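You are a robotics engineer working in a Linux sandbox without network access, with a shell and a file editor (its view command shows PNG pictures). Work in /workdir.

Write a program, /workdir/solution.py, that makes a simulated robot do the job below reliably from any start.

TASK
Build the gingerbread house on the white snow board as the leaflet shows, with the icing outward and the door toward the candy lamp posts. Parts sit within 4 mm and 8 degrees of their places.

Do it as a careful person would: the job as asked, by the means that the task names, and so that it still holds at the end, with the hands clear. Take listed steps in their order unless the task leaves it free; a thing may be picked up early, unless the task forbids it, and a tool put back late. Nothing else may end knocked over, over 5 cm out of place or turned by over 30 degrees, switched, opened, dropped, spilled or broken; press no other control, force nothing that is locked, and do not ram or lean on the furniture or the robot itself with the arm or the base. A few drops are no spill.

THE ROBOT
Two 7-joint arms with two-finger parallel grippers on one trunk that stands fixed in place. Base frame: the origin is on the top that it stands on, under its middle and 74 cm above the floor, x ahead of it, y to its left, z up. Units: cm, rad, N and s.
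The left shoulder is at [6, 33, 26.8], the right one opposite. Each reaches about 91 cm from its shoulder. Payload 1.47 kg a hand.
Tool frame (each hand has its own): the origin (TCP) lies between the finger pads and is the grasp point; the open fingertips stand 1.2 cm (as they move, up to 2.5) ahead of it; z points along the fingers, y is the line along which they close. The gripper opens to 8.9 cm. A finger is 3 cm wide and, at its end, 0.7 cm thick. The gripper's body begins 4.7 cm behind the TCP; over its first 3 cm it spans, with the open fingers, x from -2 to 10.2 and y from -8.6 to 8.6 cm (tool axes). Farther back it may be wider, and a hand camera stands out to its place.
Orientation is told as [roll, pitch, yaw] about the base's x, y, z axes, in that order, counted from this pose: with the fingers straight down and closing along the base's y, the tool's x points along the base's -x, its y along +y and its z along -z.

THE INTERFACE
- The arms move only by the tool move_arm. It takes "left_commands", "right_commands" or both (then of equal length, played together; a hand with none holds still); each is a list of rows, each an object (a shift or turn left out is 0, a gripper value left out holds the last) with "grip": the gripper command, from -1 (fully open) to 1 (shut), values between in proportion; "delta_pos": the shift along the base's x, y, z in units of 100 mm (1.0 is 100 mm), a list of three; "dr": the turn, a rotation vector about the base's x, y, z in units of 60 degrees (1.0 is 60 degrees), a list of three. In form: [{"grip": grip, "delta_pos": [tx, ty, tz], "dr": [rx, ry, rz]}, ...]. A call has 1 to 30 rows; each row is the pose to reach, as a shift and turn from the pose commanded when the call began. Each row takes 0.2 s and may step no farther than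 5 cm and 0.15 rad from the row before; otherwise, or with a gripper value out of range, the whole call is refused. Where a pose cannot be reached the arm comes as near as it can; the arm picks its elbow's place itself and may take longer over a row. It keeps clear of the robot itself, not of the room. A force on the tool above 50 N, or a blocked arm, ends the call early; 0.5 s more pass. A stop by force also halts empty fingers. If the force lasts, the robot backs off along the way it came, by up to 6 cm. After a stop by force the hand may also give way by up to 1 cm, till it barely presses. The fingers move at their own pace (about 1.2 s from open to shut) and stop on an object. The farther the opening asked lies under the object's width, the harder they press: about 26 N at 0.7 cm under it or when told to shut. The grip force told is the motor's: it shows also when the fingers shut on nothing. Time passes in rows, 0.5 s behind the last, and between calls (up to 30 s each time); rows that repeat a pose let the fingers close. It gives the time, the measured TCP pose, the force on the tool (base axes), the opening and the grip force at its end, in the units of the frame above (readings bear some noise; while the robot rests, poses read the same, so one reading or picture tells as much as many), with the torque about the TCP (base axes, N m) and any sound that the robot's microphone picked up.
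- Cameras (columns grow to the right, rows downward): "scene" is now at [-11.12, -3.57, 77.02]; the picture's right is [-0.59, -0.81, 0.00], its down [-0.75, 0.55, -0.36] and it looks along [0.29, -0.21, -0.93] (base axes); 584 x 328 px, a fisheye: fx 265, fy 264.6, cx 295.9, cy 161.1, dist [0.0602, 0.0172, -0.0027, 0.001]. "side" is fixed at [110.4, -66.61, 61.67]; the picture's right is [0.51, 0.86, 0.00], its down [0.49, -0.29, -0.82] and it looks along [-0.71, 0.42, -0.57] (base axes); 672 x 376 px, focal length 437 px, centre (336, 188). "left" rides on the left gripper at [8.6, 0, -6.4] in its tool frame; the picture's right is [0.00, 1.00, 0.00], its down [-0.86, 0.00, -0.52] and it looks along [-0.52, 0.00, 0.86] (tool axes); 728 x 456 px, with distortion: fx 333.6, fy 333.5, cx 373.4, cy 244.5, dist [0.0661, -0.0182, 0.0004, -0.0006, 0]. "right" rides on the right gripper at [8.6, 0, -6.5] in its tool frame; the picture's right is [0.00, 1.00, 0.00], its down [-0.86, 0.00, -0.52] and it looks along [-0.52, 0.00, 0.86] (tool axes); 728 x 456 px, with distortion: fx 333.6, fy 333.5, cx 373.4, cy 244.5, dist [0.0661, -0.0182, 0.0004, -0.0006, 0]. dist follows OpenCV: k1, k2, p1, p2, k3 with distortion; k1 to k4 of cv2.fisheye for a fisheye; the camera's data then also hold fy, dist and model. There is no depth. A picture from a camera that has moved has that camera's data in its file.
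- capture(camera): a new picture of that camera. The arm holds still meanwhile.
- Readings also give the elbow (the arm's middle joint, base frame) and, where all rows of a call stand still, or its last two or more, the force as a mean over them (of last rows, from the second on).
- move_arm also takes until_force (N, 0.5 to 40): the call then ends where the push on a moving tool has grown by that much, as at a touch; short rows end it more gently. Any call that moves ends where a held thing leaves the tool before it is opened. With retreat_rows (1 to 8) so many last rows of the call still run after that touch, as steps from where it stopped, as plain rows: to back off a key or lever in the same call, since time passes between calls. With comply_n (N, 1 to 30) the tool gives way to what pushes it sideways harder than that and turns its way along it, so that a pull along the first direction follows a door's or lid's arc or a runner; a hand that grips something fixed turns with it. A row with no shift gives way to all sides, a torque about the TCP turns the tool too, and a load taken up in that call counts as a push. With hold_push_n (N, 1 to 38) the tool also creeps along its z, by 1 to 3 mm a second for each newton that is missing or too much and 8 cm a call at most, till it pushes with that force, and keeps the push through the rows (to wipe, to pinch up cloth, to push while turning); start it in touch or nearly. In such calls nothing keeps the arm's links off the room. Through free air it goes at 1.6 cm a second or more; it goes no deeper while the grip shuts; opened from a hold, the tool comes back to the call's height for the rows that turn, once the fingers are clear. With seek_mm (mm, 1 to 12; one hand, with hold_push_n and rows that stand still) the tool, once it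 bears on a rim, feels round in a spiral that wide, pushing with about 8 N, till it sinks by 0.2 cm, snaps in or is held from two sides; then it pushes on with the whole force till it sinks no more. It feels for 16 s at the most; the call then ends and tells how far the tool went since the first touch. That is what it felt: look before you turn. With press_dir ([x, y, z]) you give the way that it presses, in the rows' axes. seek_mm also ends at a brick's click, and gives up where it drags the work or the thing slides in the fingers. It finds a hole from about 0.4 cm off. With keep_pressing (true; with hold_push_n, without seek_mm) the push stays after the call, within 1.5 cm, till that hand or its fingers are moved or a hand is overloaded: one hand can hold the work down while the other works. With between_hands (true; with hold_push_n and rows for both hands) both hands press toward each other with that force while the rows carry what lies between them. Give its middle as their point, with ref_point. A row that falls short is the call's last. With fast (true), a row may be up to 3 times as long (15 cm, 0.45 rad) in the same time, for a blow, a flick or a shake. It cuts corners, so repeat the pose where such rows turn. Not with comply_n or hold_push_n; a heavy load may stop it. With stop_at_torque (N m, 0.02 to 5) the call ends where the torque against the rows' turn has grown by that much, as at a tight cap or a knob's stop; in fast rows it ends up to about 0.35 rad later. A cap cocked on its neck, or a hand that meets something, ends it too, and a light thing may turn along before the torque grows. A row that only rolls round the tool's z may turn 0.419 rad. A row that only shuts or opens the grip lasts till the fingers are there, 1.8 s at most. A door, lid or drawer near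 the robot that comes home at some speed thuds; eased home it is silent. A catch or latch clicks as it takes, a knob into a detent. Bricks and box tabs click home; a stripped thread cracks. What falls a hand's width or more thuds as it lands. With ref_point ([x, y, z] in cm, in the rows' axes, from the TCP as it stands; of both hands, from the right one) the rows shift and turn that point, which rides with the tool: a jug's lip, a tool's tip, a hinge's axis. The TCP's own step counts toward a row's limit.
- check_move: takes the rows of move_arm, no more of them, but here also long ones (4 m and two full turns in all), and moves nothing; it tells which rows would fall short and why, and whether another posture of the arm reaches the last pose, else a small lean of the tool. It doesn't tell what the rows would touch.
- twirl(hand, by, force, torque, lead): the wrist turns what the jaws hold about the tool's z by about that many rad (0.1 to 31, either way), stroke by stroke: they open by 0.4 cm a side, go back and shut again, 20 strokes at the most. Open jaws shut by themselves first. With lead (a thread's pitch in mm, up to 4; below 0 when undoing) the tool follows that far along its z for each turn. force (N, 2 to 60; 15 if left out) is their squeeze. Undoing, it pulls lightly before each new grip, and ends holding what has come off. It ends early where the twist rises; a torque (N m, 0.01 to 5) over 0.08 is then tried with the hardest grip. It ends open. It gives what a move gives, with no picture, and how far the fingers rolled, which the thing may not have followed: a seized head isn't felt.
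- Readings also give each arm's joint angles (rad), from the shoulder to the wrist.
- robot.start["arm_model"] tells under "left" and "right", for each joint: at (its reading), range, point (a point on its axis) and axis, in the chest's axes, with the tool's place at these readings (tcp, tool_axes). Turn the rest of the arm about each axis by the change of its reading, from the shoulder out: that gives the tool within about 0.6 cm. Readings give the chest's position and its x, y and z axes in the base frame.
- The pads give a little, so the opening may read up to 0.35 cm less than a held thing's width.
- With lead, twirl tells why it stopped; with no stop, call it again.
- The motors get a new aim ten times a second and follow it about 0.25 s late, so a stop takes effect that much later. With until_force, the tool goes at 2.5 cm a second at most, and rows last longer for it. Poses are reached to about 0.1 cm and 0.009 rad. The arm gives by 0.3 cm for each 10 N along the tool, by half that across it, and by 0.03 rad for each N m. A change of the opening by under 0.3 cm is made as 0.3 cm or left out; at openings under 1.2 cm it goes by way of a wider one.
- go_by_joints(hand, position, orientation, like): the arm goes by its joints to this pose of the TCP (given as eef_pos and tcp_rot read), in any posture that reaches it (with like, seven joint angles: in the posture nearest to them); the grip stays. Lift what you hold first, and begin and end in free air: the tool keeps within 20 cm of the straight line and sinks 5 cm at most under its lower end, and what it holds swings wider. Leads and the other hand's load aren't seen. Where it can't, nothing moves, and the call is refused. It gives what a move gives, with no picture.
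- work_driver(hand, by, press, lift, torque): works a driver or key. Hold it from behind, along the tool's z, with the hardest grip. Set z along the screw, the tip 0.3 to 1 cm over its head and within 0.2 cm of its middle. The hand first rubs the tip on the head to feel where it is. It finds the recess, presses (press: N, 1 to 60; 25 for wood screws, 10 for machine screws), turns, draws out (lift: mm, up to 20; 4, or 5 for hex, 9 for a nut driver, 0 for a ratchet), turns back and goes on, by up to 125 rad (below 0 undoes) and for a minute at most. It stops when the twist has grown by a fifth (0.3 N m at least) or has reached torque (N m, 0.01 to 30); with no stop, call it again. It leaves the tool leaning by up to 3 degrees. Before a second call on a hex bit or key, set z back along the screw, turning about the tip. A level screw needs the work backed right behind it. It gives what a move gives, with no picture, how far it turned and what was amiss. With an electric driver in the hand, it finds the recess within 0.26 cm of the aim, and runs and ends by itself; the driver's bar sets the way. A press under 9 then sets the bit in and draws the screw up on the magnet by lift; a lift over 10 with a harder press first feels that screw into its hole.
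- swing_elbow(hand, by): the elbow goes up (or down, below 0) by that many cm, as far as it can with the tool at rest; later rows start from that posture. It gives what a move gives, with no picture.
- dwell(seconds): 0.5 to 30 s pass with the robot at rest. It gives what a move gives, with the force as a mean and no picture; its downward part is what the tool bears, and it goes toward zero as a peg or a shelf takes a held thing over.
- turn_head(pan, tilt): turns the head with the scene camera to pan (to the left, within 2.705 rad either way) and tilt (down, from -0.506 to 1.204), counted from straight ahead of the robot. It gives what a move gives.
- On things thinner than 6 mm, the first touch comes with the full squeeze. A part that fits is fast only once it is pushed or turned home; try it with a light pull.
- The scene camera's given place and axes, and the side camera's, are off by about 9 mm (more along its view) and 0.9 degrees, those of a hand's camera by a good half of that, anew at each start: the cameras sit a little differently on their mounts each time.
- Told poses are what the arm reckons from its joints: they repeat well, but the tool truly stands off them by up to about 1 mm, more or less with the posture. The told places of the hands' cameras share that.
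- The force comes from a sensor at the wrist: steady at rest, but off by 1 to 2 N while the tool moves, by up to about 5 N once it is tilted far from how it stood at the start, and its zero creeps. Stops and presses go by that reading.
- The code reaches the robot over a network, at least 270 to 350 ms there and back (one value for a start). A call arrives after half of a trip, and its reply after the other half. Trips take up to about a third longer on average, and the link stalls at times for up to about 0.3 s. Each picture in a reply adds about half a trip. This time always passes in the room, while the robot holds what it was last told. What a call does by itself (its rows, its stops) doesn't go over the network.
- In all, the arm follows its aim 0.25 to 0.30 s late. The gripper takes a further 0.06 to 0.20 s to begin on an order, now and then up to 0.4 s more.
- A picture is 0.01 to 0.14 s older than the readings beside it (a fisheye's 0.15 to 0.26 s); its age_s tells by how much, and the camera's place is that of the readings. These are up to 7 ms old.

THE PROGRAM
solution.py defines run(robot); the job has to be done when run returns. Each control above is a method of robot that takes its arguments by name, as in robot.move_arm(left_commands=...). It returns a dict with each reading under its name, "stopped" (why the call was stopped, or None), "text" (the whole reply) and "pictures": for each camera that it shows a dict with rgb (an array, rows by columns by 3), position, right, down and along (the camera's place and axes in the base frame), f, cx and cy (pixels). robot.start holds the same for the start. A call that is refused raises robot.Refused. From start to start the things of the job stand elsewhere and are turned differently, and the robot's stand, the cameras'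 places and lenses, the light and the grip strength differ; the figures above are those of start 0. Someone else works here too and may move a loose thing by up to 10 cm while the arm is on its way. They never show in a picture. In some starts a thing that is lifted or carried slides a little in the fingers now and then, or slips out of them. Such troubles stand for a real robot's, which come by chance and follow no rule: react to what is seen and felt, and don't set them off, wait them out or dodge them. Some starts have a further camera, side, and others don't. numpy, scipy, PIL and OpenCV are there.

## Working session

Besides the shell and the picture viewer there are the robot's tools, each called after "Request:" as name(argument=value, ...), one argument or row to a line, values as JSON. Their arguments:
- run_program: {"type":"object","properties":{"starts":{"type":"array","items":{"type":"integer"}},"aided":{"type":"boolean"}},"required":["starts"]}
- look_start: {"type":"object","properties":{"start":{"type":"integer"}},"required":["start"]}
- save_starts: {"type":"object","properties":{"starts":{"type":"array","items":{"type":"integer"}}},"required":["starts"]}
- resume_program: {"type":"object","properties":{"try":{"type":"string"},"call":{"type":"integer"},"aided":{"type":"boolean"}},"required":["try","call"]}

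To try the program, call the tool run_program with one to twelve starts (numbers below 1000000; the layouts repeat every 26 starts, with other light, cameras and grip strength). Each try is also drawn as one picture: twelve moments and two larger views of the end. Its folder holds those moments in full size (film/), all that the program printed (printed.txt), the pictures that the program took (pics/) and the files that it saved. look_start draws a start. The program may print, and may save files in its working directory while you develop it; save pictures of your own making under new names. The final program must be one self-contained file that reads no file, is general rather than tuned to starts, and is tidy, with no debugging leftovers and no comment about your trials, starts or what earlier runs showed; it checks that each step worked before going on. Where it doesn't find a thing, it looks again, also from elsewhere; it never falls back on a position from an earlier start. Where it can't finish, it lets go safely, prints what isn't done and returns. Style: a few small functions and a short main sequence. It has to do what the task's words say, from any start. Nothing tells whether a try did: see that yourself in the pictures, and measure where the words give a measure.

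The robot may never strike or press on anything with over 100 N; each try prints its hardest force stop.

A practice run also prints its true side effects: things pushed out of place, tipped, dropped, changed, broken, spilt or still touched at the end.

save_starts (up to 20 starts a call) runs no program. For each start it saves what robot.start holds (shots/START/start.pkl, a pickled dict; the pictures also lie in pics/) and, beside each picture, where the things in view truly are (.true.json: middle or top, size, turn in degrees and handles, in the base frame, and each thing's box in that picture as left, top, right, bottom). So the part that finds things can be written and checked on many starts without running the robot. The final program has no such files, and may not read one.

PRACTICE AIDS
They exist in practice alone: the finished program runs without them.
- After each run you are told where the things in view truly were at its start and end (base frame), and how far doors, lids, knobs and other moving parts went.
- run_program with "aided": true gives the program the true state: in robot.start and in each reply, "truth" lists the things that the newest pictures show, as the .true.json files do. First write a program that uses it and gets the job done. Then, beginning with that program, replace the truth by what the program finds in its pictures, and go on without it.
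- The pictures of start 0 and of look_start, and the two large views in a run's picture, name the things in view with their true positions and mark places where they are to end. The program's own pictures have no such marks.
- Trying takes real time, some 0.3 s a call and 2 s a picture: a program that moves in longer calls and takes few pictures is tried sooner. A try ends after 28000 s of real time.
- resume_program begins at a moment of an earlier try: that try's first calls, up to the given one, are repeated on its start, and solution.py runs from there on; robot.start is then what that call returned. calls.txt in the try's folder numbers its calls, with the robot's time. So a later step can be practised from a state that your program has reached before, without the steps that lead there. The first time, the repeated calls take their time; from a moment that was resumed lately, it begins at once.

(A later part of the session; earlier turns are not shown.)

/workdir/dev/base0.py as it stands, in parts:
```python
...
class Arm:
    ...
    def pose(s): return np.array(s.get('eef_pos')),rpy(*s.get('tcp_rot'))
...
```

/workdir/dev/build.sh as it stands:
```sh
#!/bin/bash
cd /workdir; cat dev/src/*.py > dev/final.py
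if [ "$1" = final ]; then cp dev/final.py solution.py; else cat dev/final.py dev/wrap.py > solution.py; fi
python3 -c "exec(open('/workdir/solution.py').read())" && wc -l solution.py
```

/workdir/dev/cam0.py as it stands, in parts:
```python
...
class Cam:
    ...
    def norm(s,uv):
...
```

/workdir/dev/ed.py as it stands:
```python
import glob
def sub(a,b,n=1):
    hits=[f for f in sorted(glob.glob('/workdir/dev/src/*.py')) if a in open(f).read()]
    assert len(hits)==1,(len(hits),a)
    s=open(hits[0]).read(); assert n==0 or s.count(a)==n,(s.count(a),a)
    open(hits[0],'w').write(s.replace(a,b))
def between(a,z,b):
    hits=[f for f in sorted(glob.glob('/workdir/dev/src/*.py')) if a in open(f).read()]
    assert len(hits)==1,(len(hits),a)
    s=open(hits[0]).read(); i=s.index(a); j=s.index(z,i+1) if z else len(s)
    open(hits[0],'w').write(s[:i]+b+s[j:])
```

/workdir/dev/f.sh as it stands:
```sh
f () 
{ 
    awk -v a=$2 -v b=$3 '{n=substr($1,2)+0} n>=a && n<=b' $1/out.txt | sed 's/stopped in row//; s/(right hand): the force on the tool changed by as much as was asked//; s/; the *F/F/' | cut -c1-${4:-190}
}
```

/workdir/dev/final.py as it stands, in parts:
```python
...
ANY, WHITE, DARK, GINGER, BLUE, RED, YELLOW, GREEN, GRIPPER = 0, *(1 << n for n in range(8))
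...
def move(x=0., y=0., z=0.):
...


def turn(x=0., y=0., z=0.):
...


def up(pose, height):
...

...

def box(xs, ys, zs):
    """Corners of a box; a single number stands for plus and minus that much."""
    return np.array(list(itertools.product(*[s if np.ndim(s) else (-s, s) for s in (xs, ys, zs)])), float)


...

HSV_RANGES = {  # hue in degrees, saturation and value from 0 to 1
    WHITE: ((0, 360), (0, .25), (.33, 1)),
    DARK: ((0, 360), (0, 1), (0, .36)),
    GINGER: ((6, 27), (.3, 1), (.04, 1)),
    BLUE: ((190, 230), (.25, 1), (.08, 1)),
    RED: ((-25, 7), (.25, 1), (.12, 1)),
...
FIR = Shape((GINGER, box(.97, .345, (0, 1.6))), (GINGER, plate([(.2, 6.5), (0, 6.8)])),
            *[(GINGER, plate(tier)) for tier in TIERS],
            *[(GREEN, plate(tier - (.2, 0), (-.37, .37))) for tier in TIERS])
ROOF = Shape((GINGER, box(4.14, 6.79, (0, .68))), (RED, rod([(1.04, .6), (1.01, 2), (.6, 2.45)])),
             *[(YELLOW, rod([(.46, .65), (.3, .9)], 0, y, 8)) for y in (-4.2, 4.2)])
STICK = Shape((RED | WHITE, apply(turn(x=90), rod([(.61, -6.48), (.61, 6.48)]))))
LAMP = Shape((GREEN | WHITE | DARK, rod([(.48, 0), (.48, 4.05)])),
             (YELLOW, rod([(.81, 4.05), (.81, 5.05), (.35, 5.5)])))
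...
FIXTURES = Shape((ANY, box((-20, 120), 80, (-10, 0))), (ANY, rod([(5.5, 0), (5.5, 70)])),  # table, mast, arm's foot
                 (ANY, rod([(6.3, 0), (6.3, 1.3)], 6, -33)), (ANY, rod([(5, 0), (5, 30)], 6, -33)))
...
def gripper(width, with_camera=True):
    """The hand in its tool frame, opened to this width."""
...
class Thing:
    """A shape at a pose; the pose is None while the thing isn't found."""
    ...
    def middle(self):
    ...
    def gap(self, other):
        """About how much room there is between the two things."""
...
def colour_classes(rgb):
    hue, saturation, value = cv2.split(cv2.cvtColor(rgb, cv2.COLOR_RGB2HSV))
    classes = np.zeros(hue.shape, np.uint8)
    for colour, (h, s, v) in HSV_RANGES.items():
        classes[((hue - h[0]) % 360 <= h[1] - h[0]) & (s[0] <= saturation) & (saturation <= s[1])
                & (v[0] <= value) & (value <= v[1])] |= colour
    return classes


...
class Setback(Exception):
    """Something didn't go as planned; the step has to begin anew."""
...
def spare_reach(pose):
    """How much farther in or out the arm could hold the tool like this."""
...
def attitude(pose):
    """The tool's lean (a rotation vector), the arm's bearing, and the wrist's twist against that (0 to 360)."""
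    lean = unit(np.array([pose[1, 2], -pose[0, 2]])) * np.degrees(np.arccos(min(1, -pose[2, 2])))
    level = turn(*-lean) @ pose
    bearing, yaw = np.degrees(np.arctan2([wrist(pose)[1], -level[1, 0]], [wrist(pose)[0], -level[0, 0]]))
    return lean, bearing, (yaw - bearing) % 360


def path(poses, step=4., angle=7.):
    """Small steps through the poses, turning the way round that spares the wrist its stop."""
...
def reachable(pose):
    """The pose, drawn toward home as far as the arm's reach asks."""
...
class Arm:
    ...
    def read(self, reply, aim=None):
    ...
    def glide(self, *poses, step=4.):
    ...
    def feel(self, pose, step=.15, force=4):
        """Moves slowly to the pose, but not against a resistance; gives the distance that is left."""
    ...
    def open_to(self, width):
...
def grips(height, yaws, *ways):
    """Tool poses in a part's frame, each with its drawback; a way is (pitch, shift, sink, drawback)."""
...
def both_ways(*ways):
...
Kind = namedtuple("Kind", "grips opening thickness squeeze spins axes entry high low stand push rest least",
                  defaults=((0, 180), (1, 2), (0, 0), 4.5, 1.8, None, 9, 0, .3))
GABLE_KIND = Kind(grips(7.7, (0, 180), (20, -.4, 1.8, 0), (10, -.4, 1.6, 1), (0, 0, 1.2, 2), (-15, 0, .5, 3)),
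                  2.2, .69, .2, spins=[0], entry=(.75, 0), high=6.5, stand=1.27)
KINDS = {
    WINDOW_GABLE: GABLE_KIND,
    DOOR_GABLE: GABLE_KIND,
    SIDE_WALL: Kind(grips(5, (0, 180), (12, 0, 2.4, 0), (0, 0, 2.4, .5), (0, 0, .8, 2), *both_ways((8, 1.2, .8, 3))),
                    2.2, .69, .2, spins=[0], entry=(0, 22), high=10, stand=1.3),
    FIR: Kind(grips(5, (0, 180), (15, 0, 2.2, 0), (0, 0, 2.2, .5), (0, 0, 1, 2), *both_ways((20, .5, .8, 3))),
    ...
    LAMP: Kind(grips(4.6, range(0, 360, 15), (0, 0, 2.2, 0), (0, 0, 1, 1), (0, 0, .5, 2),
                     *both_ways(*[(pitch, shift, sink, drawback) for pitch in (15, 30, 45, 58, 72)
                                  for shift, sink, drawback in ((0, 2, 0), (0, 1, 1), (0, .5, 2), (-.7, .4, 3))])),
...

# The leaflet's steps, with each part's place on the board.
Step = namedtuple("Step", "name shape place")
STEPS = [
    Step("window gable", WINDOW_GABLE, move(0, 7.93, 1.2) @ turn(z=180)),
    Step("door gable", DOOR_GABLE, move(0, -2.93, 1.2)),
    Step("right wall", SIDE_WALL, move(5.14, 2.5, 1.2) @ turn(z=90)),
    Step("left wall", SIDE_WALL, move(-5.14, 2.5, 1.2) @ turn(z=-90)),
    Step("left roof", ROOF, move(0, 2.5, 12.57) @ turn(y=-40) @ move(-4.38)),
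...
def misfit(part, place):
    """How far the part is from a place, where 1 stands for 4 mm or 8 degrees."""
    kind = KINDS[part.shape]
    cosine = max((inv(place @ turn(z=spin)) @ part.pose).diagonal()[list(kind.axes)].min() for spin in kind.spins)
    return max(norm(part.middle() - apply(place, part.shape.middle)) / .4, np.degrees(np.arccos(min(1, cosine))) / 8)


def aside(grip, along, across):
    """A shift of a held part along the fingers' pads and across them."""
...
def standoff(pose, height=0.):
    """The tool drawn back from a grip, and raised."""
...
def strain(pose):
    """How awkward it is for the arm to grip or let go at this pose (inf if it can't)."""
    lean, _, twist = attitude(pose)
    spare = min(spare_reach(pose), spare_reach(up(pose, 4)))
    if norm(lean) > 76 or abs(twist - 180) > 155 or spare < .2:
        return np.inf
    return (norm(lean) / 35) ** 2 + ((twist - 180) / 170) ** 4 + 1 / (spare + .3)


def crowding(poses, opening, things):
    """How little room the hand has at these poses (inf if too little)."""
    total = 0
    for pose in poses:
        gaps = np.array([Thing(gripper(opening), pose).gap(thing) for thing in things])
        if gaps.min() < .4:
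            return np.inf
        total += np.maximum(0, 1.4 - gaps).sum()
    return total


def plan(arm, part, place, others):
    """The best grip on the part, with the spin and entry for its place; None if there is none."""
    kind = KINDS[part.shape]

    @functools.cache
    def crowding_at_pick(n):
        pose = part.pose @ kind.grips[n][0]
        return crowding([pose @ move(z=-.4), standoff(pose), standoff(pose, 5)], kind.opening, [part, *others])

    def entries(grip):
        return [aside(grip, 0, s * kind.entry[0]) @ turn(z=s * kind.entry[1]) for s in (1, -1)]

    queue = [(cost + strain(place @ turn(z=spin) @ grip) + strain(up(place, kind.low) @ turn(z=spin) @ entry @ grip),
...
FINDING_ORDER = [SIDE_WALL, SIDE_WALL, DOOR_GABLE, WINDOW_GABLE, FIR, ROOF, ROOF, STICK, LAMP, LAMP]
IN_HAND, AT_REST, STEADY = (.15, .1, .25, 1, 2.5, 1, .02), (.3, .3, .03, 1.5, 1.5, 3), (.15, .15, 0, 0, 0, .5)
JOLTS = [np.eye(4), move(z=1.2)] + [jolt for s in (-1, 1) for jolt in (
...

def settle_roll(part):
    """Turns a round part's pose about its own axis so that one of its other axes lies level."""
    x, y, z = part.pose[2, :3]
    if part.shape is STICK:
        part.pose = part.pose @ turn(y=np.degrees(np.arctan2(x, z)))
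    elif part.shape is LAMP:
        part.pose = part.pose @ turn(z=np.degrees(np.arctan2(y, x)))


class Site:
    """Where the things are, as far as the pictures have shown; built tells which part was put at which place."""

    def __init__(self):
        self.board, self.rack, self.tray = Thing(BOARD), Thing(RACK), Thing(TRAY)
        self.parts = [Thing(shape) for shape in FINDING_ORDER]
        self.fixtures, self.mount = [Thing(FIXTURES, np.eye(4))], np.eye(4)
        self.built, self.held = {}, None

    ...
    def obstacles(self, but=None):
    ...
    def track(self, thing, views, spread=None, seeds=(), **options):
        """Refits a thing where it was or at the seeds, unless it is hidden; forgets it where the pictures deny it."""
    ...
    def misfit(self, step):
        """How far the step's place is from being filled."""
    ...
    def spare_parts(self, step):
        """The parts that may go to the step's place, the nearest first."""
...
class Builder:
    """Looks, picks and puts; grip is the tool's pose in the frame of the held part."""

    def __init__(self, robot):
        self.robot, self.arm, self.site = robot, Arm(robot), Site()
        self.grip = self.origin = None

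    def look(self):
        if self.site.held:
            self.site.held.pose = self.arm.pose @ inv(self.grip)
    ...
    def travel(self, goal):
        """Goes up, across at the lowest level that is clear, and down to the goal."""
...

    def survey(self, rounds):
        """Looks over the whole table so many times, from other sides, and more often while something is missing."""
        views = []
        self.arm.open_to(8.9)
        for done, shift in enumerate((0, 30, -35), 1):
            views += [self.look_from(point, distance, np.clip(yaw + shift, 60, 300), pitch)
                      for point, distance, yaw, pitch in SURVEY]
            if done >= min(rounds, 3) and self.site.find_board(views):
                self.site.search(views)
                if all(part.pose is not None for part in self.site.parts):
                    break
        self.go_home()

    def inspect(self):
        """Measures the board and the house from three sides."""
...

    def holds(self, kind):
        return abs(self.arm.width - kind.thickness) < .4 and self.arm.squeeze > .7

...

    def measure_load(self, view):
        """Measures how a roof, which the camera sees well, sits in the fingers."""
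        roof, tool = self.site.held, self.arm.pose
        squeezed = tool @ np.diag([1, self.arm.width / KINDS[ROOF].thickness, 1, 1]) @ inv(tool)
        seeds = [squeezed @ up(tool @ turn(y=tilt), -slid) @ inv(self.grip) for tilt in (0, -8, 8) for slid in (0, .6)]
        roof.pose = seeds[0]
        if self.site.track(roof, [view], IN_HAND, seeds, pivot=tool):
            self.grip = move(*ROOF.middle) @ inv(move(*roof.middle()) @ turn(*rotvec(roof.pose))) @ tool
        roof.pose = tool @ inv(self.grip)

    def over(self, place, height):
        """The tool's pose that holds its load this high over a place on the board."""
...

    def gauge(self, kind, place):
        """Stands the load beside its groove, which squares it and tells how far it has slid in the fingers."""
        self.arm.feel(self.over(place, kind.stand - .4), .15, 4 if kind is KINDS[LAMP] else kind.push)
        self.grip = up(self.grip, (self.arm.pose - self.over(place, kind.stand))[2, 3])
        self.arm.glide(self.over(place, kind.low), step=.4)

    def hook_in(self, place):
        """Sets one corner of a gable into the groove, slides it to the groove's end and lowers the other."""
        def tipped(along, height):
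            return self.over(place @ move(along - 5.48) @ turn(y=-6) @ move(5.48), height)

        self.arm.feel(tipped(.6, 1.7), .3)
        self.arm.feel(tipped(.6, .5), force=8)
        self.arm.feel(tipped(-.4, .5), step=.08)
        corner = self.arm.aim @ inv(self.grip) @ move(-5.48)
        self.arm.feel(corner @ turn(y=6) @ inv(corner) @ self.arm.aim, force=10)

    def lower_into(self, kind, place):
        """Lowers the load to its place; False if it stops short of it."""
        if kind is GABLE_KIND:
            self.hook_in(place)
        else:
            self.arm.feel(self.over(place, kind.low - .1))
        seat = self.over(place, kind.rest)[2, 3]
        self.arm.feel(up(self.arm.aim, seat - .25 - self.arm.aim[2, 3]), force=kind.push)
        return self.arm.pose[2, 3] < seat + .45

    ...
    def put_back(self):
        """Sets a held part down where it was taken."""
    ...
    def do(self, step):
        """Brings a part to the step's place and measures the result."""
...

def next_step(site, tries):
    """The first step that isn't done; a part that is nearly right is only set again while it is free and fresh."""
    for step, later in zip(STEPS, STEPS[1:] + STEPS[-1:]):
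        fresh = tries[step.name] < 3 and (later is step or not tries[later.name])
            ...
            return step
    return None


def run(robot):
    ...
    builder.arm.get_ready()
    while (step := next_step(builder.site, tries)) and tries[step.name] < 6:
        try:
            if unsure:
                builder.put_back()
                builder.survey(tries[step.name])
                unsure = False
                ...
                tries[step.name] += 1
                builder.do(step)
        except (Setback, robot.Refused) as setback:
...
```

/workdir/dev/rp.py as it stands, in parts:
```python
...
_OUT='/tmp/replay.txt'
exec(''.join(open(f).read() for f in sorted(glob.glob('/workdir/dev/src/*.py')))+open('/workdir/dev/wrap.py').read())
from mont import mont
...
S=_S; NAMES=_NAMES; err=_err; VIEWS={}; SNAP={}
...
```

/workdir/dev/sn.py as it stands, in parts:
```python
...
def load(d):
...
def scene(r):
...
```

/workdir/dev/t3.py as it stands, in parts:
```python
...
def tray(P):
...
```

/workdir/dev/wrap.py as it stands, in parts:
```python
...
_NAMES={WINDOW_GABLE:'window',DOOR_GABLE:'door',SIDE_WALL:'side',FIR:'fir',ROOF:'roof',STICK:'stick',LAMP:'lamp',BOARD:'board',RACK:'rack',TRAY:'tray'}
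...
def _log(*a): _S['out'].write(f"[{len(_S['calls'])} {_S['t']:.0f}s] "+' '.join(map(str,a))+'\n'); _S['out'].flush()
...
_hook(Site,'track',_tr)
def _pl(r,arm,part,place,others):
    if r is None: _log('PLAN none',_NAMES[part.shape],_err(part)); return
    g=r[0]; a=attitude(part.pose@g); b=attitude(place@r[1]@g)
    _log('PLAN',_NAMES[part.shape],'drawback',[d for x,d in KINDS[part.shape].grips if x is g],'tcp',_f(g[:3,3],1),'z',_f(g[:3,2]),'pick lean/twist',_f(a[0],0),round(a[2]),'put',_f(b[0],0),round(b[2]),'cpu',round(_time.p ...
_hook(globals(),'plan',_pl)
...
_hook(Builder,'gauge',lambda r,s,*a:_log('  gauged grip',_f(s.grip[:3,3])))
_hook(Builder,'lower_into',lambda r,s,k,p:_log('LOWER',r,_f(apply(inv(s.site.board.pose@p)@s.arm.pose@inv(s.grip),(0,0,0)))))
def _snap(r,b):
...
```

View /tmp/a.png

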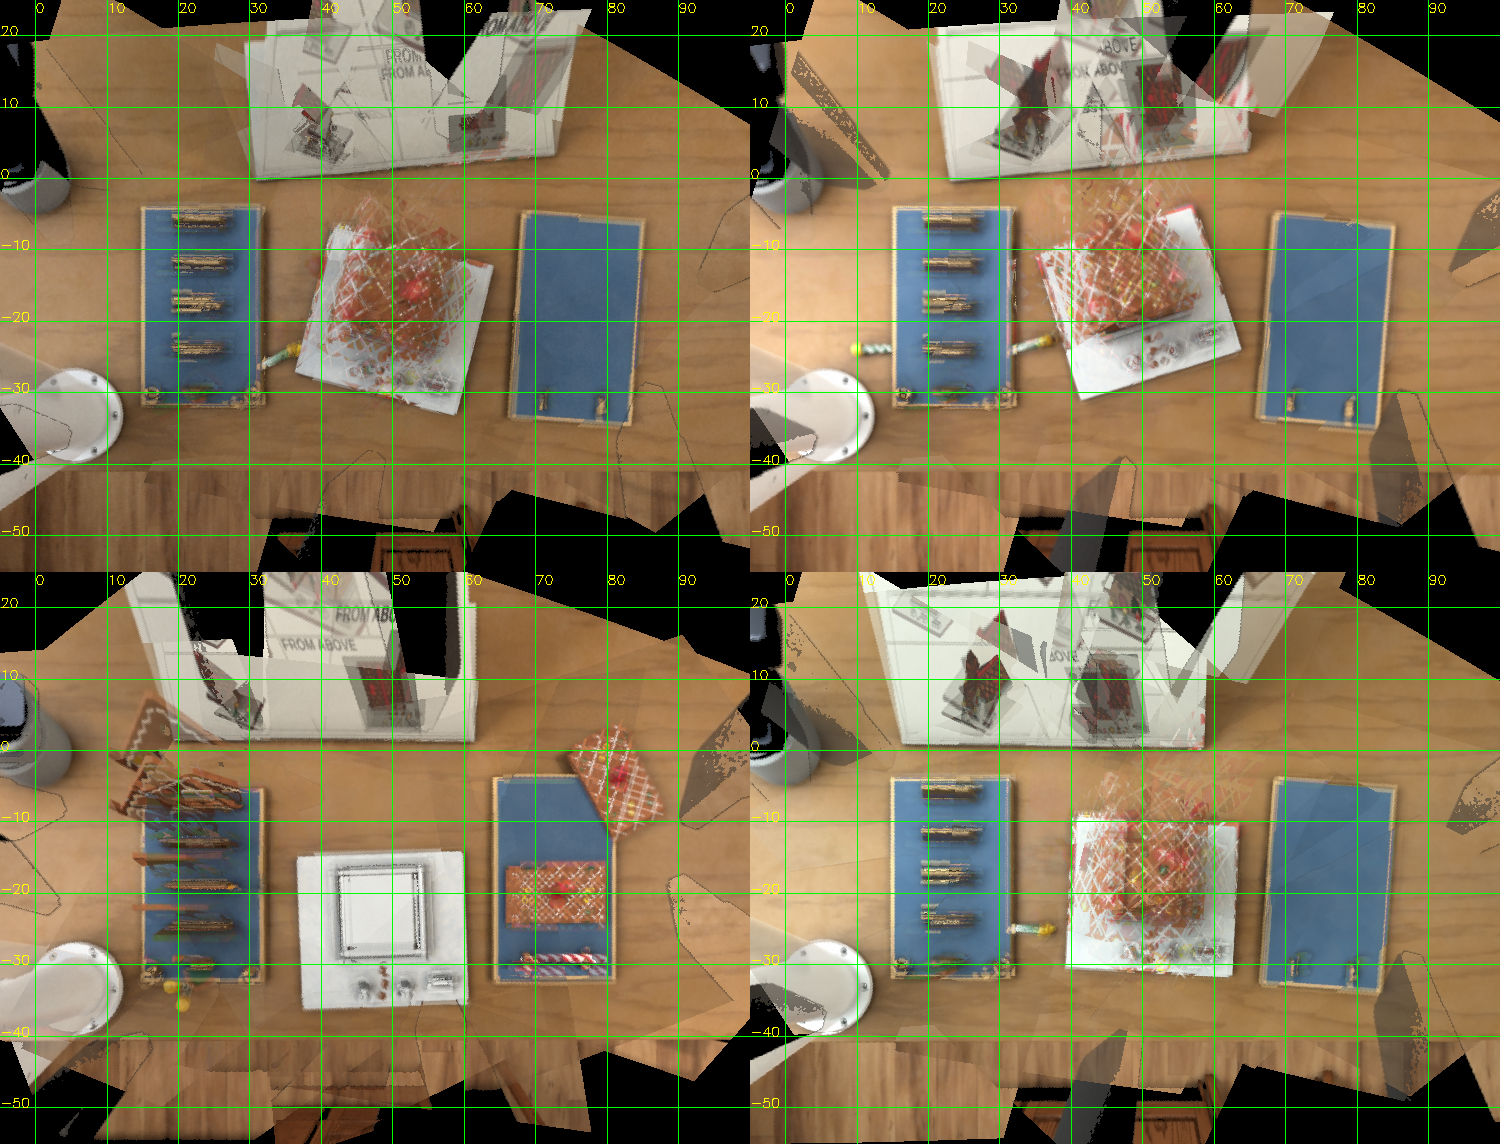

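```bash
cd /workdir/dev; cat > /tmp/ed2.py <<'E'
import sys; sys.path.insert(0,'/workdir/dev')
from ed import *
between('HSV_RANGES = {','FACE = ','''HSV_RANGES = [  # hue in degrees, saturation and value from 0 to 1
    (WHITE, (0, 360), (0, .25), (.33, 1)),
    (DARK, (0, 360), (0, 1), (0, .36)),
    (GINGER, (6, 27), (.3, 1), (.04, 1)),
    (BLUE, (190, 230), (.25, 1), (.08, 1)),
    (RED, (-25, 7), (.25, 1), (.12, 1)),
    (YELLOW, (38, 65), (.58, 1), (.13, 1)),
    (YELLOW, (45, 65), (.33, 1), (.5, 1)),
    (GREEN, (85, 175), (.22, 1), (.08, 1)),
]
''')
sub('for colour, (h, s, v) in HSV_RANGES.items():','for colour, h, s, v in HSV_RANGES:')
sub('np.degrees(np.arccos(min(1, cosine))) / 8','angle_of(cosine) / 8')
sub('np.degrees(np.arccos(min(1, -pose[2, 2])))','angle_of(-pose[2, 2])')
sub('''def box(xs''','''def angle_of(cosine):
    return np.degrees(np.arccos(np.clip(cosine, -1, 1)))


def box(xs''')
sub('(15, 30, 45, 58, 72)','(15, 30, 45)')
sub('''
# The leaflet's steps''','''
# A fallen lamp is taken by its shaft and stood up on the emptied tray, or else laid down there for a better grip.
FALLEN = Kind([grip for pitch, height, sink in ((55, 1.4, -.5), (65, 1.75, -.2), (78, 2, .15), (90, 2.2, .35),
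                                                (102, 2.25, 0), (115, 3.1, -.3), (125, 3.9, -.6))
               for grip in grips(height, (0, 180), *both_ways((pitch, 0, sink, abs(pitch - 65) / 30)))],
              2, .96, .45, spins=[0])
LYING = 86  # a lamp's tilt when it lies on a level top
SPOTS = [move(x, y, 1) @ turn(z=-90) @ rest for rest in (np.eye(4), move(z=.5) @ turn(y=-LYING))
         for x, y in ((-3, 1), (0, 1), (-3, 6))]

# The leaflet's steps''')
sub('''    if norm(lean) > 76 or abs(twist - 180) > 155 or spare < .2:
        return np.inf
    return (norm(lean) / 35) ** 2 + ((twist - 180) / 170) ** 4 + 1 / (spare + .3)''','''    if norm(lean) > 68 or spare < .2:
        return np.inf
    return (norm(lean) / 35) ** 2 + ((twist - 180) / 170) ** 4 + max(0, abs(twist - 180) - 150) / 8 + 1 / (spare + .3)''')
sub('''        if gaps.min() < .4:
            return np.inf
        total += np.maximum(0, 1.4 - gaps).sum()''','''        if gaps.min() < .25:
            return np.inf
        total += (np.maximum(0, 1.4 - gaps) + 30 * np.maximum(0, .45 - gaps)).sum()''')
sub('''def plan(arm, part, place, others):
    """The best grip on the part, with the spin and entry for its place; None if there is none."""
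    kind = KINDS[part.shape]

''','''def plan(arm, part, kind, place, others):
    """The best grip on the part, with the spin and entry for its place; None if there is none."""
''')
sub('(.3, .3, .03, 1.5, 1.5, 3)','(.3, .3, .03, 0, 0, 3)')
between('def settle_roll(part):','class Site','''def settle(part):
    """Rolls a round part's pose to a set way up, and tilts a lamp's to the way it must stand or lie."""
    x, y, z = part.pose[2, :3]
    if part.shape is STICK:
        part.pose = part.pose @ turn(y=np.degrees(np.arctan2(x, z)))
    elif part.shape is LAMP:
        excess = sum(angle_of(z) - rest for rest in (0, LYING) if abs(angle_of(z) - rest) < 7)
        part.pose = part.pose @ turn(z=np.degrees(np.arctan2(y, x))) @ move(z=4) @ turn(y=excess) @ move(z=-4)


''')
sub('''    """Looks, picks and puts; grip is the tool's pose in the frame of the held part."""''','''    """Looks, picks and puts. Of the held part, grip is the tool's pose in its frame and origin its former pose."""''')
sub('self.grip = self.origin = None','self.kind = self.grip = self.origin = None')
between('    def holds(self, kind):','    def measure_load(','''    def holds(self):
        return abs(self.arm.width - self.kind.thickness) < .4 and self.arm.squeeze > .7

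    def pick(self, part, kind, grip):
        """Takes the part with this grip and lifts it clear."""
        self.kind, planned, views = kind, part.pose, []
        self.arm.open_to(kind.opening)
        self.travel(standoff(part.pose @ grip, 5))
        for back, step in (3, .5), (0, .2):
            views.append(self.look())
            for seen in views[-1:], views:
                part.pose = planned
                if not self.site.track(part, seen, AT_REST, pivot=move(*part.middle())) or misfit(part, planned) > 3:
                    raise Setback("a part has moved")
            if self.arm.feel(part.pose @ grip @ move(z=-back), step) > .4:
                self.withdraw()
                raise Setback("the fingers met something")
        for _ in range(4):
            self.arm.open_to(kind.squeeze)
            if self.holds() and self.arm.squeeze > 1.8:
                break
            self.arm.open_to(kind.thickness + .6)
        else:
            self.let_go()
            raise Setback("the fingers missed the part")
        self.site.built.pop(part, None)
        self.site.held, self.grip, self.origin = part, inv(part.pose) @ self.arm.pose, part.pose
        self.arm.glide(up(self.arm.aim, 3), step=.5)

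    def regard(self):
        """Checks the load, and measures it and the board under it."""
        view = self.look()
        if not self.holds():
            raise Setback("the part has slipped out")
        if not self.site.track(self.site.board, [view], STEADY):
            raise Setback("the board has moved")
        if self.site.held.shape is ROOF:
            self.measure_load(view)

''')
sub('self.arm.width / KINDS[ROOF].thickness','self.arm.width / self.kind.thickness')
between('    def gauge(self, kind, place):','    def hook_in(','''    def gauge(self, place):
        """Stands the load beside its groove, which squares it and tells how far it has slid in the fingers."""
        self.arm.feel(self.over(place, self.kind.stand - .4), force=4 if self.kind is KINDS[LAMP] else self.kind.push)
        self.grip = up(self.grip, (self.arm.pose - self.over(place, self.kind.stand))[2, 3])
        self.arm.glide(self.over(place, self.kind.low), step=.4)

''')
between('    def lower_into(self, kind, place):','def next_step(','''    def lower_into(self, place):
        """Lowers the load to its place; False if it stops short of it."""
        if self.kind is GABLE_KIND:
            self.hook_in(place)
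        else:
            self.arm.feel(self.over(place, self.kind.low - .1))
        seat = self.over(place, self.kind.rest)[2, 3]
        self.arm.feel(up(self.arm.aim, seat - .25 - self.arm.aim[2, 3]), force=self.kind.push)
        return self.arm.pose[2, 3] < seat + .45

    def put(self, place, entry):
        """Brings the load to its place on the board, and tries again a little aside while it doesn't go in."""
        part, kind = self.site.held, self.kind
        self.travel(reachable(self.over(place @ entry, kind.high)))
        for shift in (0, 0), (0, 0), (.28, 0), (-.28, 0), (0, .2), (0, -.2), (.55, 0), (-.55, 0):
            self.regard()
            self.arm.feel(self.over(place @ entry, kind.low), .4)
            if kind.stand:
                self.gauge(place @ entry)
            self.arm.feel(self.over(place, kind.low), .3)
            self.regard()
            if self.lower_into(place @ aside(self.grip, *shift)):
                self.site.built[part], part.pose = place, self.site.board.pose @ place
                self.let_go()
                return
            self.arm.glide(up(self.arm.aim, kind.low), step=.5)
            self.arm.feel(self.over(place @ entry, (self.arm.aim - self.over(place, 0))[2, 3]), .3)
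            self.arm.glide(reachable(up(self.arm.aim, 2)), step=1.)
        raise Setback("the part doesn't go into its place")

    def set_down(self, pose):
        """Sets the load down at this pose, away from the house."""
        part = self.site.held
        self.travel(reachable(up(pose, 4) @ self.grip))
        self.arm.feel(up(pose, -.3) @ self.grip)
        part.pose = self.arm.pose @ inv(self.grip)
        self.let_go()

    def let_go(self):
        self.arm.open_to(self.kind.opening)
        self.site.held = None
        self.withdraw()

    def withdraw(self):
        self.arm.glide(standoff(self.arm.aim), reachable(standoff(self.arm.aim, 5)), step=1.)

    def empty_hand(self):
        """Sets a held part down where it was taken, or forgets it if it has slipped out."""
        if self.site.held and self.holds():
            self.set_down(self.origin)
        elif self.site.held:
            self.site.held.pose = self.site.held = None

    def build_in(self, part, place):
        """Brings the part to this place on the board and measures the result; False if it can't be reached."""
        kind = KINDS[part.shape]
        if choice := plan(self.arm, part, kind, self.site.board.pose @ place, self.site.obstacles(part)):
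            grip, spin, entry = choice
            self.pick(part, kind, grip)
            self.put(place @ spin, entry)
            self.inspect()
        return bool(choice)

    def right(self, lamp):
        """Brings a fallen lamp to the tray and finds it anew; False if it can't be reached."""
        for spot in SPOTS if self.site.tray.pose is not None else ():
            if choice := plan(self.arm, lamp, FALLEN, self.site.tray.pose @ spot, self.site.obstacles(lamp)):
                self.pick(lamp, FALLEN, choice[0])
                self.set_down(self.site.tray.pose @ spot)
                self.survey()
                return True
        return False

    def work_on(self, step):
        for part in self.site.spare_parts(step):
            settle(part)
            if self.right(part) if part.shape is LAMP and part.pose[2, 2] < .8 else self.build_in(part, step.place):
                return
        raise Setback("no part for it is within reach")


''')
sub('self.site.held.pose = self.site.held = None','self.site.held.pose, self.site.held = None, None')
sub('def survey(self, rounds):','def survey(self, rounds=1):')
sub('builder.put_back()','builder.empty_hand()',2)
sub('builder.do(step)','builder.work_on(step)')
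sub('tries[step.name] < 6','tries[step.name] < 8')
w=open('/workdir/dev/wrap.py').read()
w=w.replace('def _pl(r,arm,part,place,others):','def _pl(r,arm,part,kind,place,others):').replace('KINDS[part.shape].grips if x is g]','kind.grips if x is g]').replace("_log('PLAN',_NAMES[part.shape],","_log('PLAN',('fallen' if kind is FALLEN else _NAMES[part.shape]),").replace('lambda r,s,k,p:_log(\'LOWER\'','lambda r,s,p:_log(\'LOWER\'')
open('/workdir/dev/wrap.py','w').write(w)
E
python3 /tmp/ed2.py && ./build.sh; cat > /tmp/q8.py <<'E'
import sys; sys.path.insert(0,'/workdir/dev')
from sn import *
import builtins; print=builtins.print
S['out']=sys.stdout
class A:
    def can_follow(s,*p): return True
for s in 260,265,270,273,275,284:
    R=load(f'022_start{s}'); T=scene(R[-1])[1]; F=Thing(FIXTURES,np.eye(4))
    L=[t for t in T if t.shape is LAMP and t.middle()[2]<2 and t.middle()[0]>20]
    if s==275: L.append(Thing(LAMP,move(12.2,-23.9,.7)@turn(z=182)@turn(y=86)@move(z=-2.75))); T=[t for t in T if t.middle()[0]>15]
    for P in L:
        O=[F]+[t for t in T if t is not P]; print('==',s)
        for stage in range(2):
            settle(P)
            for k,spot in enumerate(SPOTS):
                S['out']=open('/tmp/x','w'); c=plan(A(),P,FALLEN,T[2].pose@spot,O)
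                if c: print(k,open('/tmp/x').read().strip()[7:]); P.pose=T[2].pose@spot; break
            if k<3: break
E
python3 /tmp/q8.py; cd ../runs; source ../dev/f.sh; f 022_start262 296 301 200; grep -h "PLAN lamp" 022*/out.txt | cut -c1-140
```

```text
1155 solution.py
== 260
== 265
0 PLAN fallen drawback [0.0] tcp (2.4 0.0 2.9) z (-0.91 0.00 -0.42) pick lean/twist (1 21) 169 put (65 0) 278 cpu 1
== 270
3 PLAN fallen drawback [0.43333333333333335] tcp (2.3 0.0 2.5) z (-0.98 0.00 -0.21) pick lean/twist (1 -5) 175 put (-8 1) 248 cpu 2
3 PLAN fallen drawback [0.43333333333333335] tcp (2.3 0.0 2.5) z (-0.98 0.00 -0.21) pick lean/twist (-8 1) 248 put (-8 1) 248 cpu 2
== 273
3 PLAN fallen drawback [0.43333333333333335] tcp (2.3 0.0 2.5) z (-0.98 0.00 -0.21) pick lean/twist (0 -8) 150 put (-8 0) 251 cpu 2
0 PLAN fallen drawback [0.0] tcp (2.4 0.0 2.9) z (-0.91 0.00 -0.42) pick lean/twist (-21 0) 247 put (65 -0) 278 cpu 2
== 275
3 PLAN fallen drawback [0.8333333333333334] tcp (2.1 0.0 2.2) z (-1.00 0.00 -0.00) pick lean/twist (1 -4) 174 put (4 -0) 253 cpu 3
3 PLAN fallen drawback [0.43333333333333335] tcp (2.3 0.0 2.5) z (-0.98 0.00 -0.21) pick lean/twist (-8 1) 249 put (-8 1) 249 cpu 3
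== 275
3 PLAN fallen drawback [1.6666666666666667] tcp (2.5 -0.0 1.9) z (-0.91 0.00 0.42) pick lean/twist (-1 29) 156 put (29 -2) 82 cpu 3
3 PLAN fallen drawback [1.6666666666666667] tcp (2.5 0.0 1.9) z (-0.91 0.00 0.42) pick lean/twist (29 -2) 262 put (29 -2) 262 cpu 3
== 284
3 PLAN fallen drawback [0.8333333333333334] tcp (2.1 0.0 2.2) z (-1.00 0.00 -0.00) pick lean/twist (-0 -4) 160 put (4 -0) 253 cpu 4
3 PLAN fallen drawback [0.43333333333333335] tcp (2.3 0.0 2.5) z (-0.98 0.00 -0.21) pick lean/twist (-8 1) 248 put (-8 1) 248 cpu 4
[298 680s]   track board (454, 618) at(48.7 -18.7 1.2) tilt 0 ERR(0.1 -0.0 0.1) ttilt 0
[298 680s]   best window [(86, 139), (84, 138), (82, 140)] at(51.0 -11.0 6.7) tilt 1 ERR(0.1 0.1 0.0) ttilt 0
[298 680s]   track window (43, 123) at(51.0 -11.0 6.7) tilt 1 ERR(0.1 0.1 0.0) ttilt 0
[298 680s]   track door (112, 137) at(47.8 -21.7 6.8) tilt 1 ERR(0.0 0.0 0.1) ttilt 1
[298 680s]   best roof [(160, 311), (159, 308), (159, 308)] at(45.4 -15.1 10.6) tilt 40 ERR(0.0 -0.0 -0.1) ttilt 40
[298 680s]   track roof (155, 308) at(45.4 -15.1 10.6) tilt 40 ERR(0.0 -0.0 -0.1) ttilt 40
[298 680s]   best roof [(227, 313), (225, 313), (225, 313)] at(53.3 -17.6 10.7) tilt 40 ERR(0.0 -0.0 -0.0) ttilt 40
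[298 680s]   track roof (224, 313) at(53.3 -17.6 10.7) tilt 40 ERR(0.0 -0.0 -0.0) ttilt 40
[298 680s]   best stick [(94, 132), (92, 126), (96, 149)] at(49.3 -16.5 13.1) tilt 1 ERR(0.0 -0.1 -0.0) ttilt 90
[298 680s]   track stick (92, 126) at(49.3 -16.5 13.1) tilt 1 ERR(0.0 -0.1 -0.0) ttilt 90
[298 680s]   track lamp (60, 73) at(49.1 -27.1 3.9) tilt 1 ERR(0.0 -0.1 -0.1) ttilt 0
[298 680s]   best lamp [(56, 74), (55, 74), (54, 73)] at(43.8 -25.4 3.9) tilt 1 ERR(0.0 0.0 -0.1) ttilt 0
[298 680s]   track lamp (51, 73) at(43.8 -25.4 3.9) tilt 1 ERR(0.0 0.0 -0.1) ttilt 0
[300 687s] INSPECT [0.17, 0.37, 0.0, 0.0, 0.13, 0.3, 0.42, 0.19, 0.13]
[300 687s] PLAN none fir at(23.7 -31.7 4.4) tilt 0 ERR(0.0 0.0 0.0) ttilt 0
[300 687s] PRINT fir: no part for it is within reach
[240 554s] PLAN lamp drawback [1] tcp (0.5 -0.5 5.9) z (-0.35 0.35 -0.87) pick lean/twist (23 14) 152 put (30 0) 101 cpu 36
[238 529s] PLAN lamp drawback [0] tcp (0.1 0.0 5.1) z (-0.25 -0.07 -0.97) pick lean/twist (-8 12) 194 put (15 3) 106 cpu 44
[270 617s] PLAN lamp drawback [1] tcp (-0.7 0.2 5.9) z (0.48 -0.13 -0.87) pick lean/twist (-22 21) 175 put (29 7) 114 cpu 51
[236 517s] PLAN lamp drawback [0] tcp (-0.1 0.0 5.1) z (0.26 0.00 -0.97) pick lean/twist (-3 15) 183 put (14 -4) 74 cpu 42
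[267 604s] PLAN lamp drawback [1] tcp (-0.2 -0.7 5.9) z (0.13 0.48 -0.87) pick lean/twist (-27 14) 182 put (30 -1) 97 cpu 51
[239 549s] PLAN lamp drawback [0] tcp (-0.1 -0.1 5.1) z (0.13 0.22 -0.97) pick lean/twist (-2 15) 180 put (15 1) 94 cpu 49
[270 640s] PLAN lamp drawback [0] tcp (-0.1 -0.1 5.1) z (0.22 0.13 -0.97) pick lean/twist (-15 2) 188 put (15 1) 94 cpu 61
[239 560s] PLAN lamp drawback [0] tcp (0.1 -0.1 5.1) z (-0.18 0.18 -0.97) pick lean/twist (-13 3) 189 put (14 6) 112 cpu 38
[240 548s] PLAN lamp drawback [0] tcp (-0.0 -0.1 5.1) z (0.07 0.25 -0.97) pick lean/twist (-15 2) 237 put (15 3) 110 cpu 46
[272 644s] PLAN lamp drawback [0] tcp (0.1 0.1 5.1) z (-0.13 -0.22 -0.97) pick lean/twist (-11 10) 169 put (15 -1) 97 cpu 55
[251 579s] PLAN lamp drawback [1] tcp (-0.0 0.0 6.1) z (0.00 -0.00 -1.00) pick lean/twist (-2 4) 175 put (0 0) 94 cpu 49
[308 725s] PLAN lamp drawback [2] tcp (0.0 0.5 6.5) z (-0.00 -0.26 -0.97) pick lean/twist (-12 10) 194 put (15 -1) 87 cpu 60
[240 562s] PLAN lamp drawback [0] tcp (-0.0 -0.1 5.1) z (0.07 0.25 -0.97) pick lean/twist (-12 9) 181 put (15 2) 98 cpu 41
[237 529s] PLAN lamp drawback [1] tcp (-0.4 0.1 6.0) z (0.25 -0.07 -0.97) pick lean/twist (-13 8) 185 put (15 3) 101 cpu 39
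[236 545s] PLAN lamp drawback [0] tcp (-0.1 -0.1 5.1) z (0.18 0.18 -0.97) pick lean/twist (-11 11) 194 put (14 4) 114 cpu 48
[268 639s] PLAN lamp drawback [1] tcp (-0.4 -0.6 5.9) z (0.25 0.43 -0.87) pick lean/twist (30 7) 143 put (30 1) 109 cpu 56
[240 542s] PLAN lamp drawback [0] tcp (0.0 -0.1 5.1) z (-0.07 0.25 -0.97) pick lean/twist (-14 4) 187 put (15 3) 104 cpu 32
```

```bash
cd /workdir/dev; cat > /tmp/q9.py <<'E'
import sys; sys.path.insert(0,'/workdir/dev')
from sn import *
import builtins; print=builtins.print
def why(P,kind,place,O,only=None):
    N=['fix']+[NAMES[t.shape] for t in O[1:]]
    def gaps(poses,things,N): 
        G=np.array([[Thing(gripper(kind.opening),q).gap(t) for t in things] for q in poses]).min(0); return [(N[i],round(float(G[i]),2)) for i in np.flatnonzero(G<.45)]
    for n,(g,d) in enumerate(kind.grips):
        p=P.pose@g; q=place@g
        if strain(p)<np.inf and (only is None or only(g)): print(n,f'rel {angle_of(-g[2,2]):.0f} pick lean {norm(attitude(p)[0]):.0f} tw {attitude(p)[2]:.0f} strain {strain(p):.1f}',gaps([p@move(z=-.4),standoff(p),standoff(p,5)],O+[P],N+['self']),f'| put {strain(q):.1f} sp {spare_reach(q):.1f}',gaps([q@move(z=-.4),standoff(q,3)],O,N) if strain(q)<np.inf else '')
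if __name__=='__main__':
    F=Thing(FIXTURES,np.eye(4))
    T=scene(load('022_start284')[-1])[1]; P=[t for t in T if t.shape is LAMP and t.middle()[2]<2][0]; O=[F]+[t for t in T if t is not P]
    P.pose=T[2].pose@SPOTS[3]; why(P,FALLEN,T[2].pose@SPOTS[0],O,lambda g:-g[2,2]>.3)
    T=scene(load('022_start260')[-1])[1]; P=[t for t in T if t.shape is LAMP and t.middle()[2]<2][0]; O=[F]+[t for t in T if t is not P]
    print(); settle(P); why(P,FALLEN,T[2].pose@SPOTS[3],O)
    R=[r for r in load('022_start262') if r['n']>300][0]; T=scene(R)[1]; P=[t for t in T if t.shape is FIR][0]; O=[F]+[t for t in T if t is not P]
    print(); why(P,KINDS[FIR],T[0].pose@STEPS[9].place,O)
E
python3 /tmp/q9.py
```

```text
1 rel 55 pick lean 31 tw 185 strain 0.8 [('board', 0.37), ('side', -1.03), ('door', -1.25), ('roof', -1.17), ('stick', 0.05), ('self', 0.39)] | put inf sp -2.3 
2 rel 55 pick lean 31 tw 5 strain 5.0 [('board', 0.37), ('self', 0.39)] | put inf sp -2.3 
5 rel 65 pick lean 21 tw 186 strain 0.4 [('side', -1.13), ('door', -0.86), ('roof', -0.85), ('self', 0.38)] | put inf sp -0.3 
6 rel 65 pick lean 21 tw 6 strain 4.5 [('self', 0.38)] | put inf sp -0.3 
9 rel 78 pick lean 8 tw 187 strain 0.1 [('rack', 0.13), ('door', -0.23), ('roof', -0.28), ('self', 0.4)] | put 0.6 sp 2.0 []
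10 rel 78 pick lean 8 tw 7 strain 4.1 [('rack', 0.13), ('self', 0.4)] | put 0.7 sp 2.0 []
13 rel 90 pick lean 4 tw 188 strain 0.2 [('rack', 0.06), ('self', 0.35)] | put 0.3 sp 3.8 []
14 rel 90 pick lean 4 tw 8 strain 4.0 [('rack', 0.06), ('self', 0.35)] | put 0.4 sp 3.8 []
17 rel 102 pick lean 16 tw 190 strain 1.2 [('rack', 0.02), ('self', 0.37)] | put 0.4 sp 5.2 []
18 rel 102 pick lean 16 tw 10 strain 4.7 [('rack', 0.02), ('fir', -0.71), ('self', 0.37)] | put 0.5 sp 5.2 []

4 rel 20 pick lean 20 tw 356 strain 4.9 [] | put 2.5 sp 14.5 [('roof', 0.4)]
5 rel 15 pick lean 15 tw 176 strain 0.4 [] | put 0.2 sp 16.8 [('roof', 0.4)]
8 rel 20 pick lean 20 tw 176 strain 0.5 [] | put 0.4 sp 14.5 [('roof', 0.4)]
```

```bash
cd /workdir/dev; python3 - <<'E'
from ed import *
between('SPOTS = [','# The leaflet','''SPOTS = [move(-5.5, y, 1) @ turn(z=-90) for y in (-1, 4)]
SPOTS += [move(-5.5, y, 1.5) @ turn(z=way) @ turn(y=-LYING) for way in (100, -80) for y in (-3, 3)]

''')
E
./build.sh; sed -i 's/if k<3: break/if k<2: break/; s/range(2)/range(3)/' /tmp/q8.py; python3 /tmp/q8.py
```

```text
1155 solution.py
== 260
2 PLAN fallen drawback [0.0] tcp (2.4 -0.0 2.9) z (-0.91 0.00 -0.42) pick lean/twist (-8 19) 6 put (21 2) 277 cpu 1
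0 PLAN fallen drawback [0.3333333333333333] tcp (2.5 0.0 3.1) z (-0.82 0.00 -0.57) pick lean/twist (31 3) 100 put (55 -4) 275 cpu 1
== 265
0 PLAN fallen drawback [0.0] tcp (2.4 0.0 2.9) z (-0.91 0.00 -0.42) pick lean/twist (1 21) 169 put (65 0) 280 cpu 1
== 270
2 PLAN fallen drawback [0.43333333333333335] tcp (2.3 0.0 2.5) z (-0.98 0.00 -0.21) pick lean/twist (1 -5) 175 put (8 1) 90 cpu 1
0 PLAN fallen drawback [0.3333333333333333] tcp (2.5 0.0 3.1) z (-0.82 0.00 -0.57) pick lean/twist (31 3) 99 put (55 -5) 274 cpu 1
== 273
2 PLAN fallen drawback [0.43333333333333335] tcp (2.3 0.0 2.5) z (-0.98 0.00 -0.21) pick lean/twist (0 -8) 150 put (8 1) 94 cpu 2
0 PLAN fallen drawback [0.3333333333333333] tcp (2.5 0.0 3.1) z (-0.82 0.00 -0.57) pick lean/twist (31 5) 103 put (55 -0) 278 cpu 2
== 275
2 PLAN fallen drawback [0.8333333333333334] tcp (2.1 0.0 2.2) z (-1.00 0.00 -0.00) pick lean/twist (1 -4) 174 put (-4 -0) 86 cpu 2
0 PLAN fallen drawback [0.3333333333333333] tcp (2.5 0.0 3.1) z (-0.82 0.00 -0.57) pick lean/twist (31 3) 100 put (55 -4) 275 cpu 2
== 275
2 PLAN fallen drawback [1.6666666666666667] tcp (2.5 -0.0 1.9) z (-0.91 0.00 0.42) pick lean/twist (-1 29) 156 put (-29 -3) 257 cpu 2
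2 PLAN fallen drawback [0.43333333333333335] tcp (2.3 0.0 2.5) z (-0.98 0.00 -0.21) pick lean/twist (8 1) 91 put (8 1) 91 cpu 3
2 PLAN fallen drawback [0.43333333333333335] tcp (2.3 0.0 2.5) z (-0.98 0.00 -0.21) pick lean/twist (8 1) 91 put (8 1) 91 cpu 3
== 284
2 PLAN fallen drawback [0.8333333333333334] tcp (2.1 0.0 2.2) z (-1.00 0.00 -0.00) pick lean/twist (-0 -4) 160 put (-4 -0) 86 cpu 3
0 PLAN fallen drawback [0.3333333333333333] tcp (2.5 0.0 3.1) z (-0.82 0.00 -0.57) pick lean/twist (31 3) 99 put (55 -4) 274 cpu 4
```

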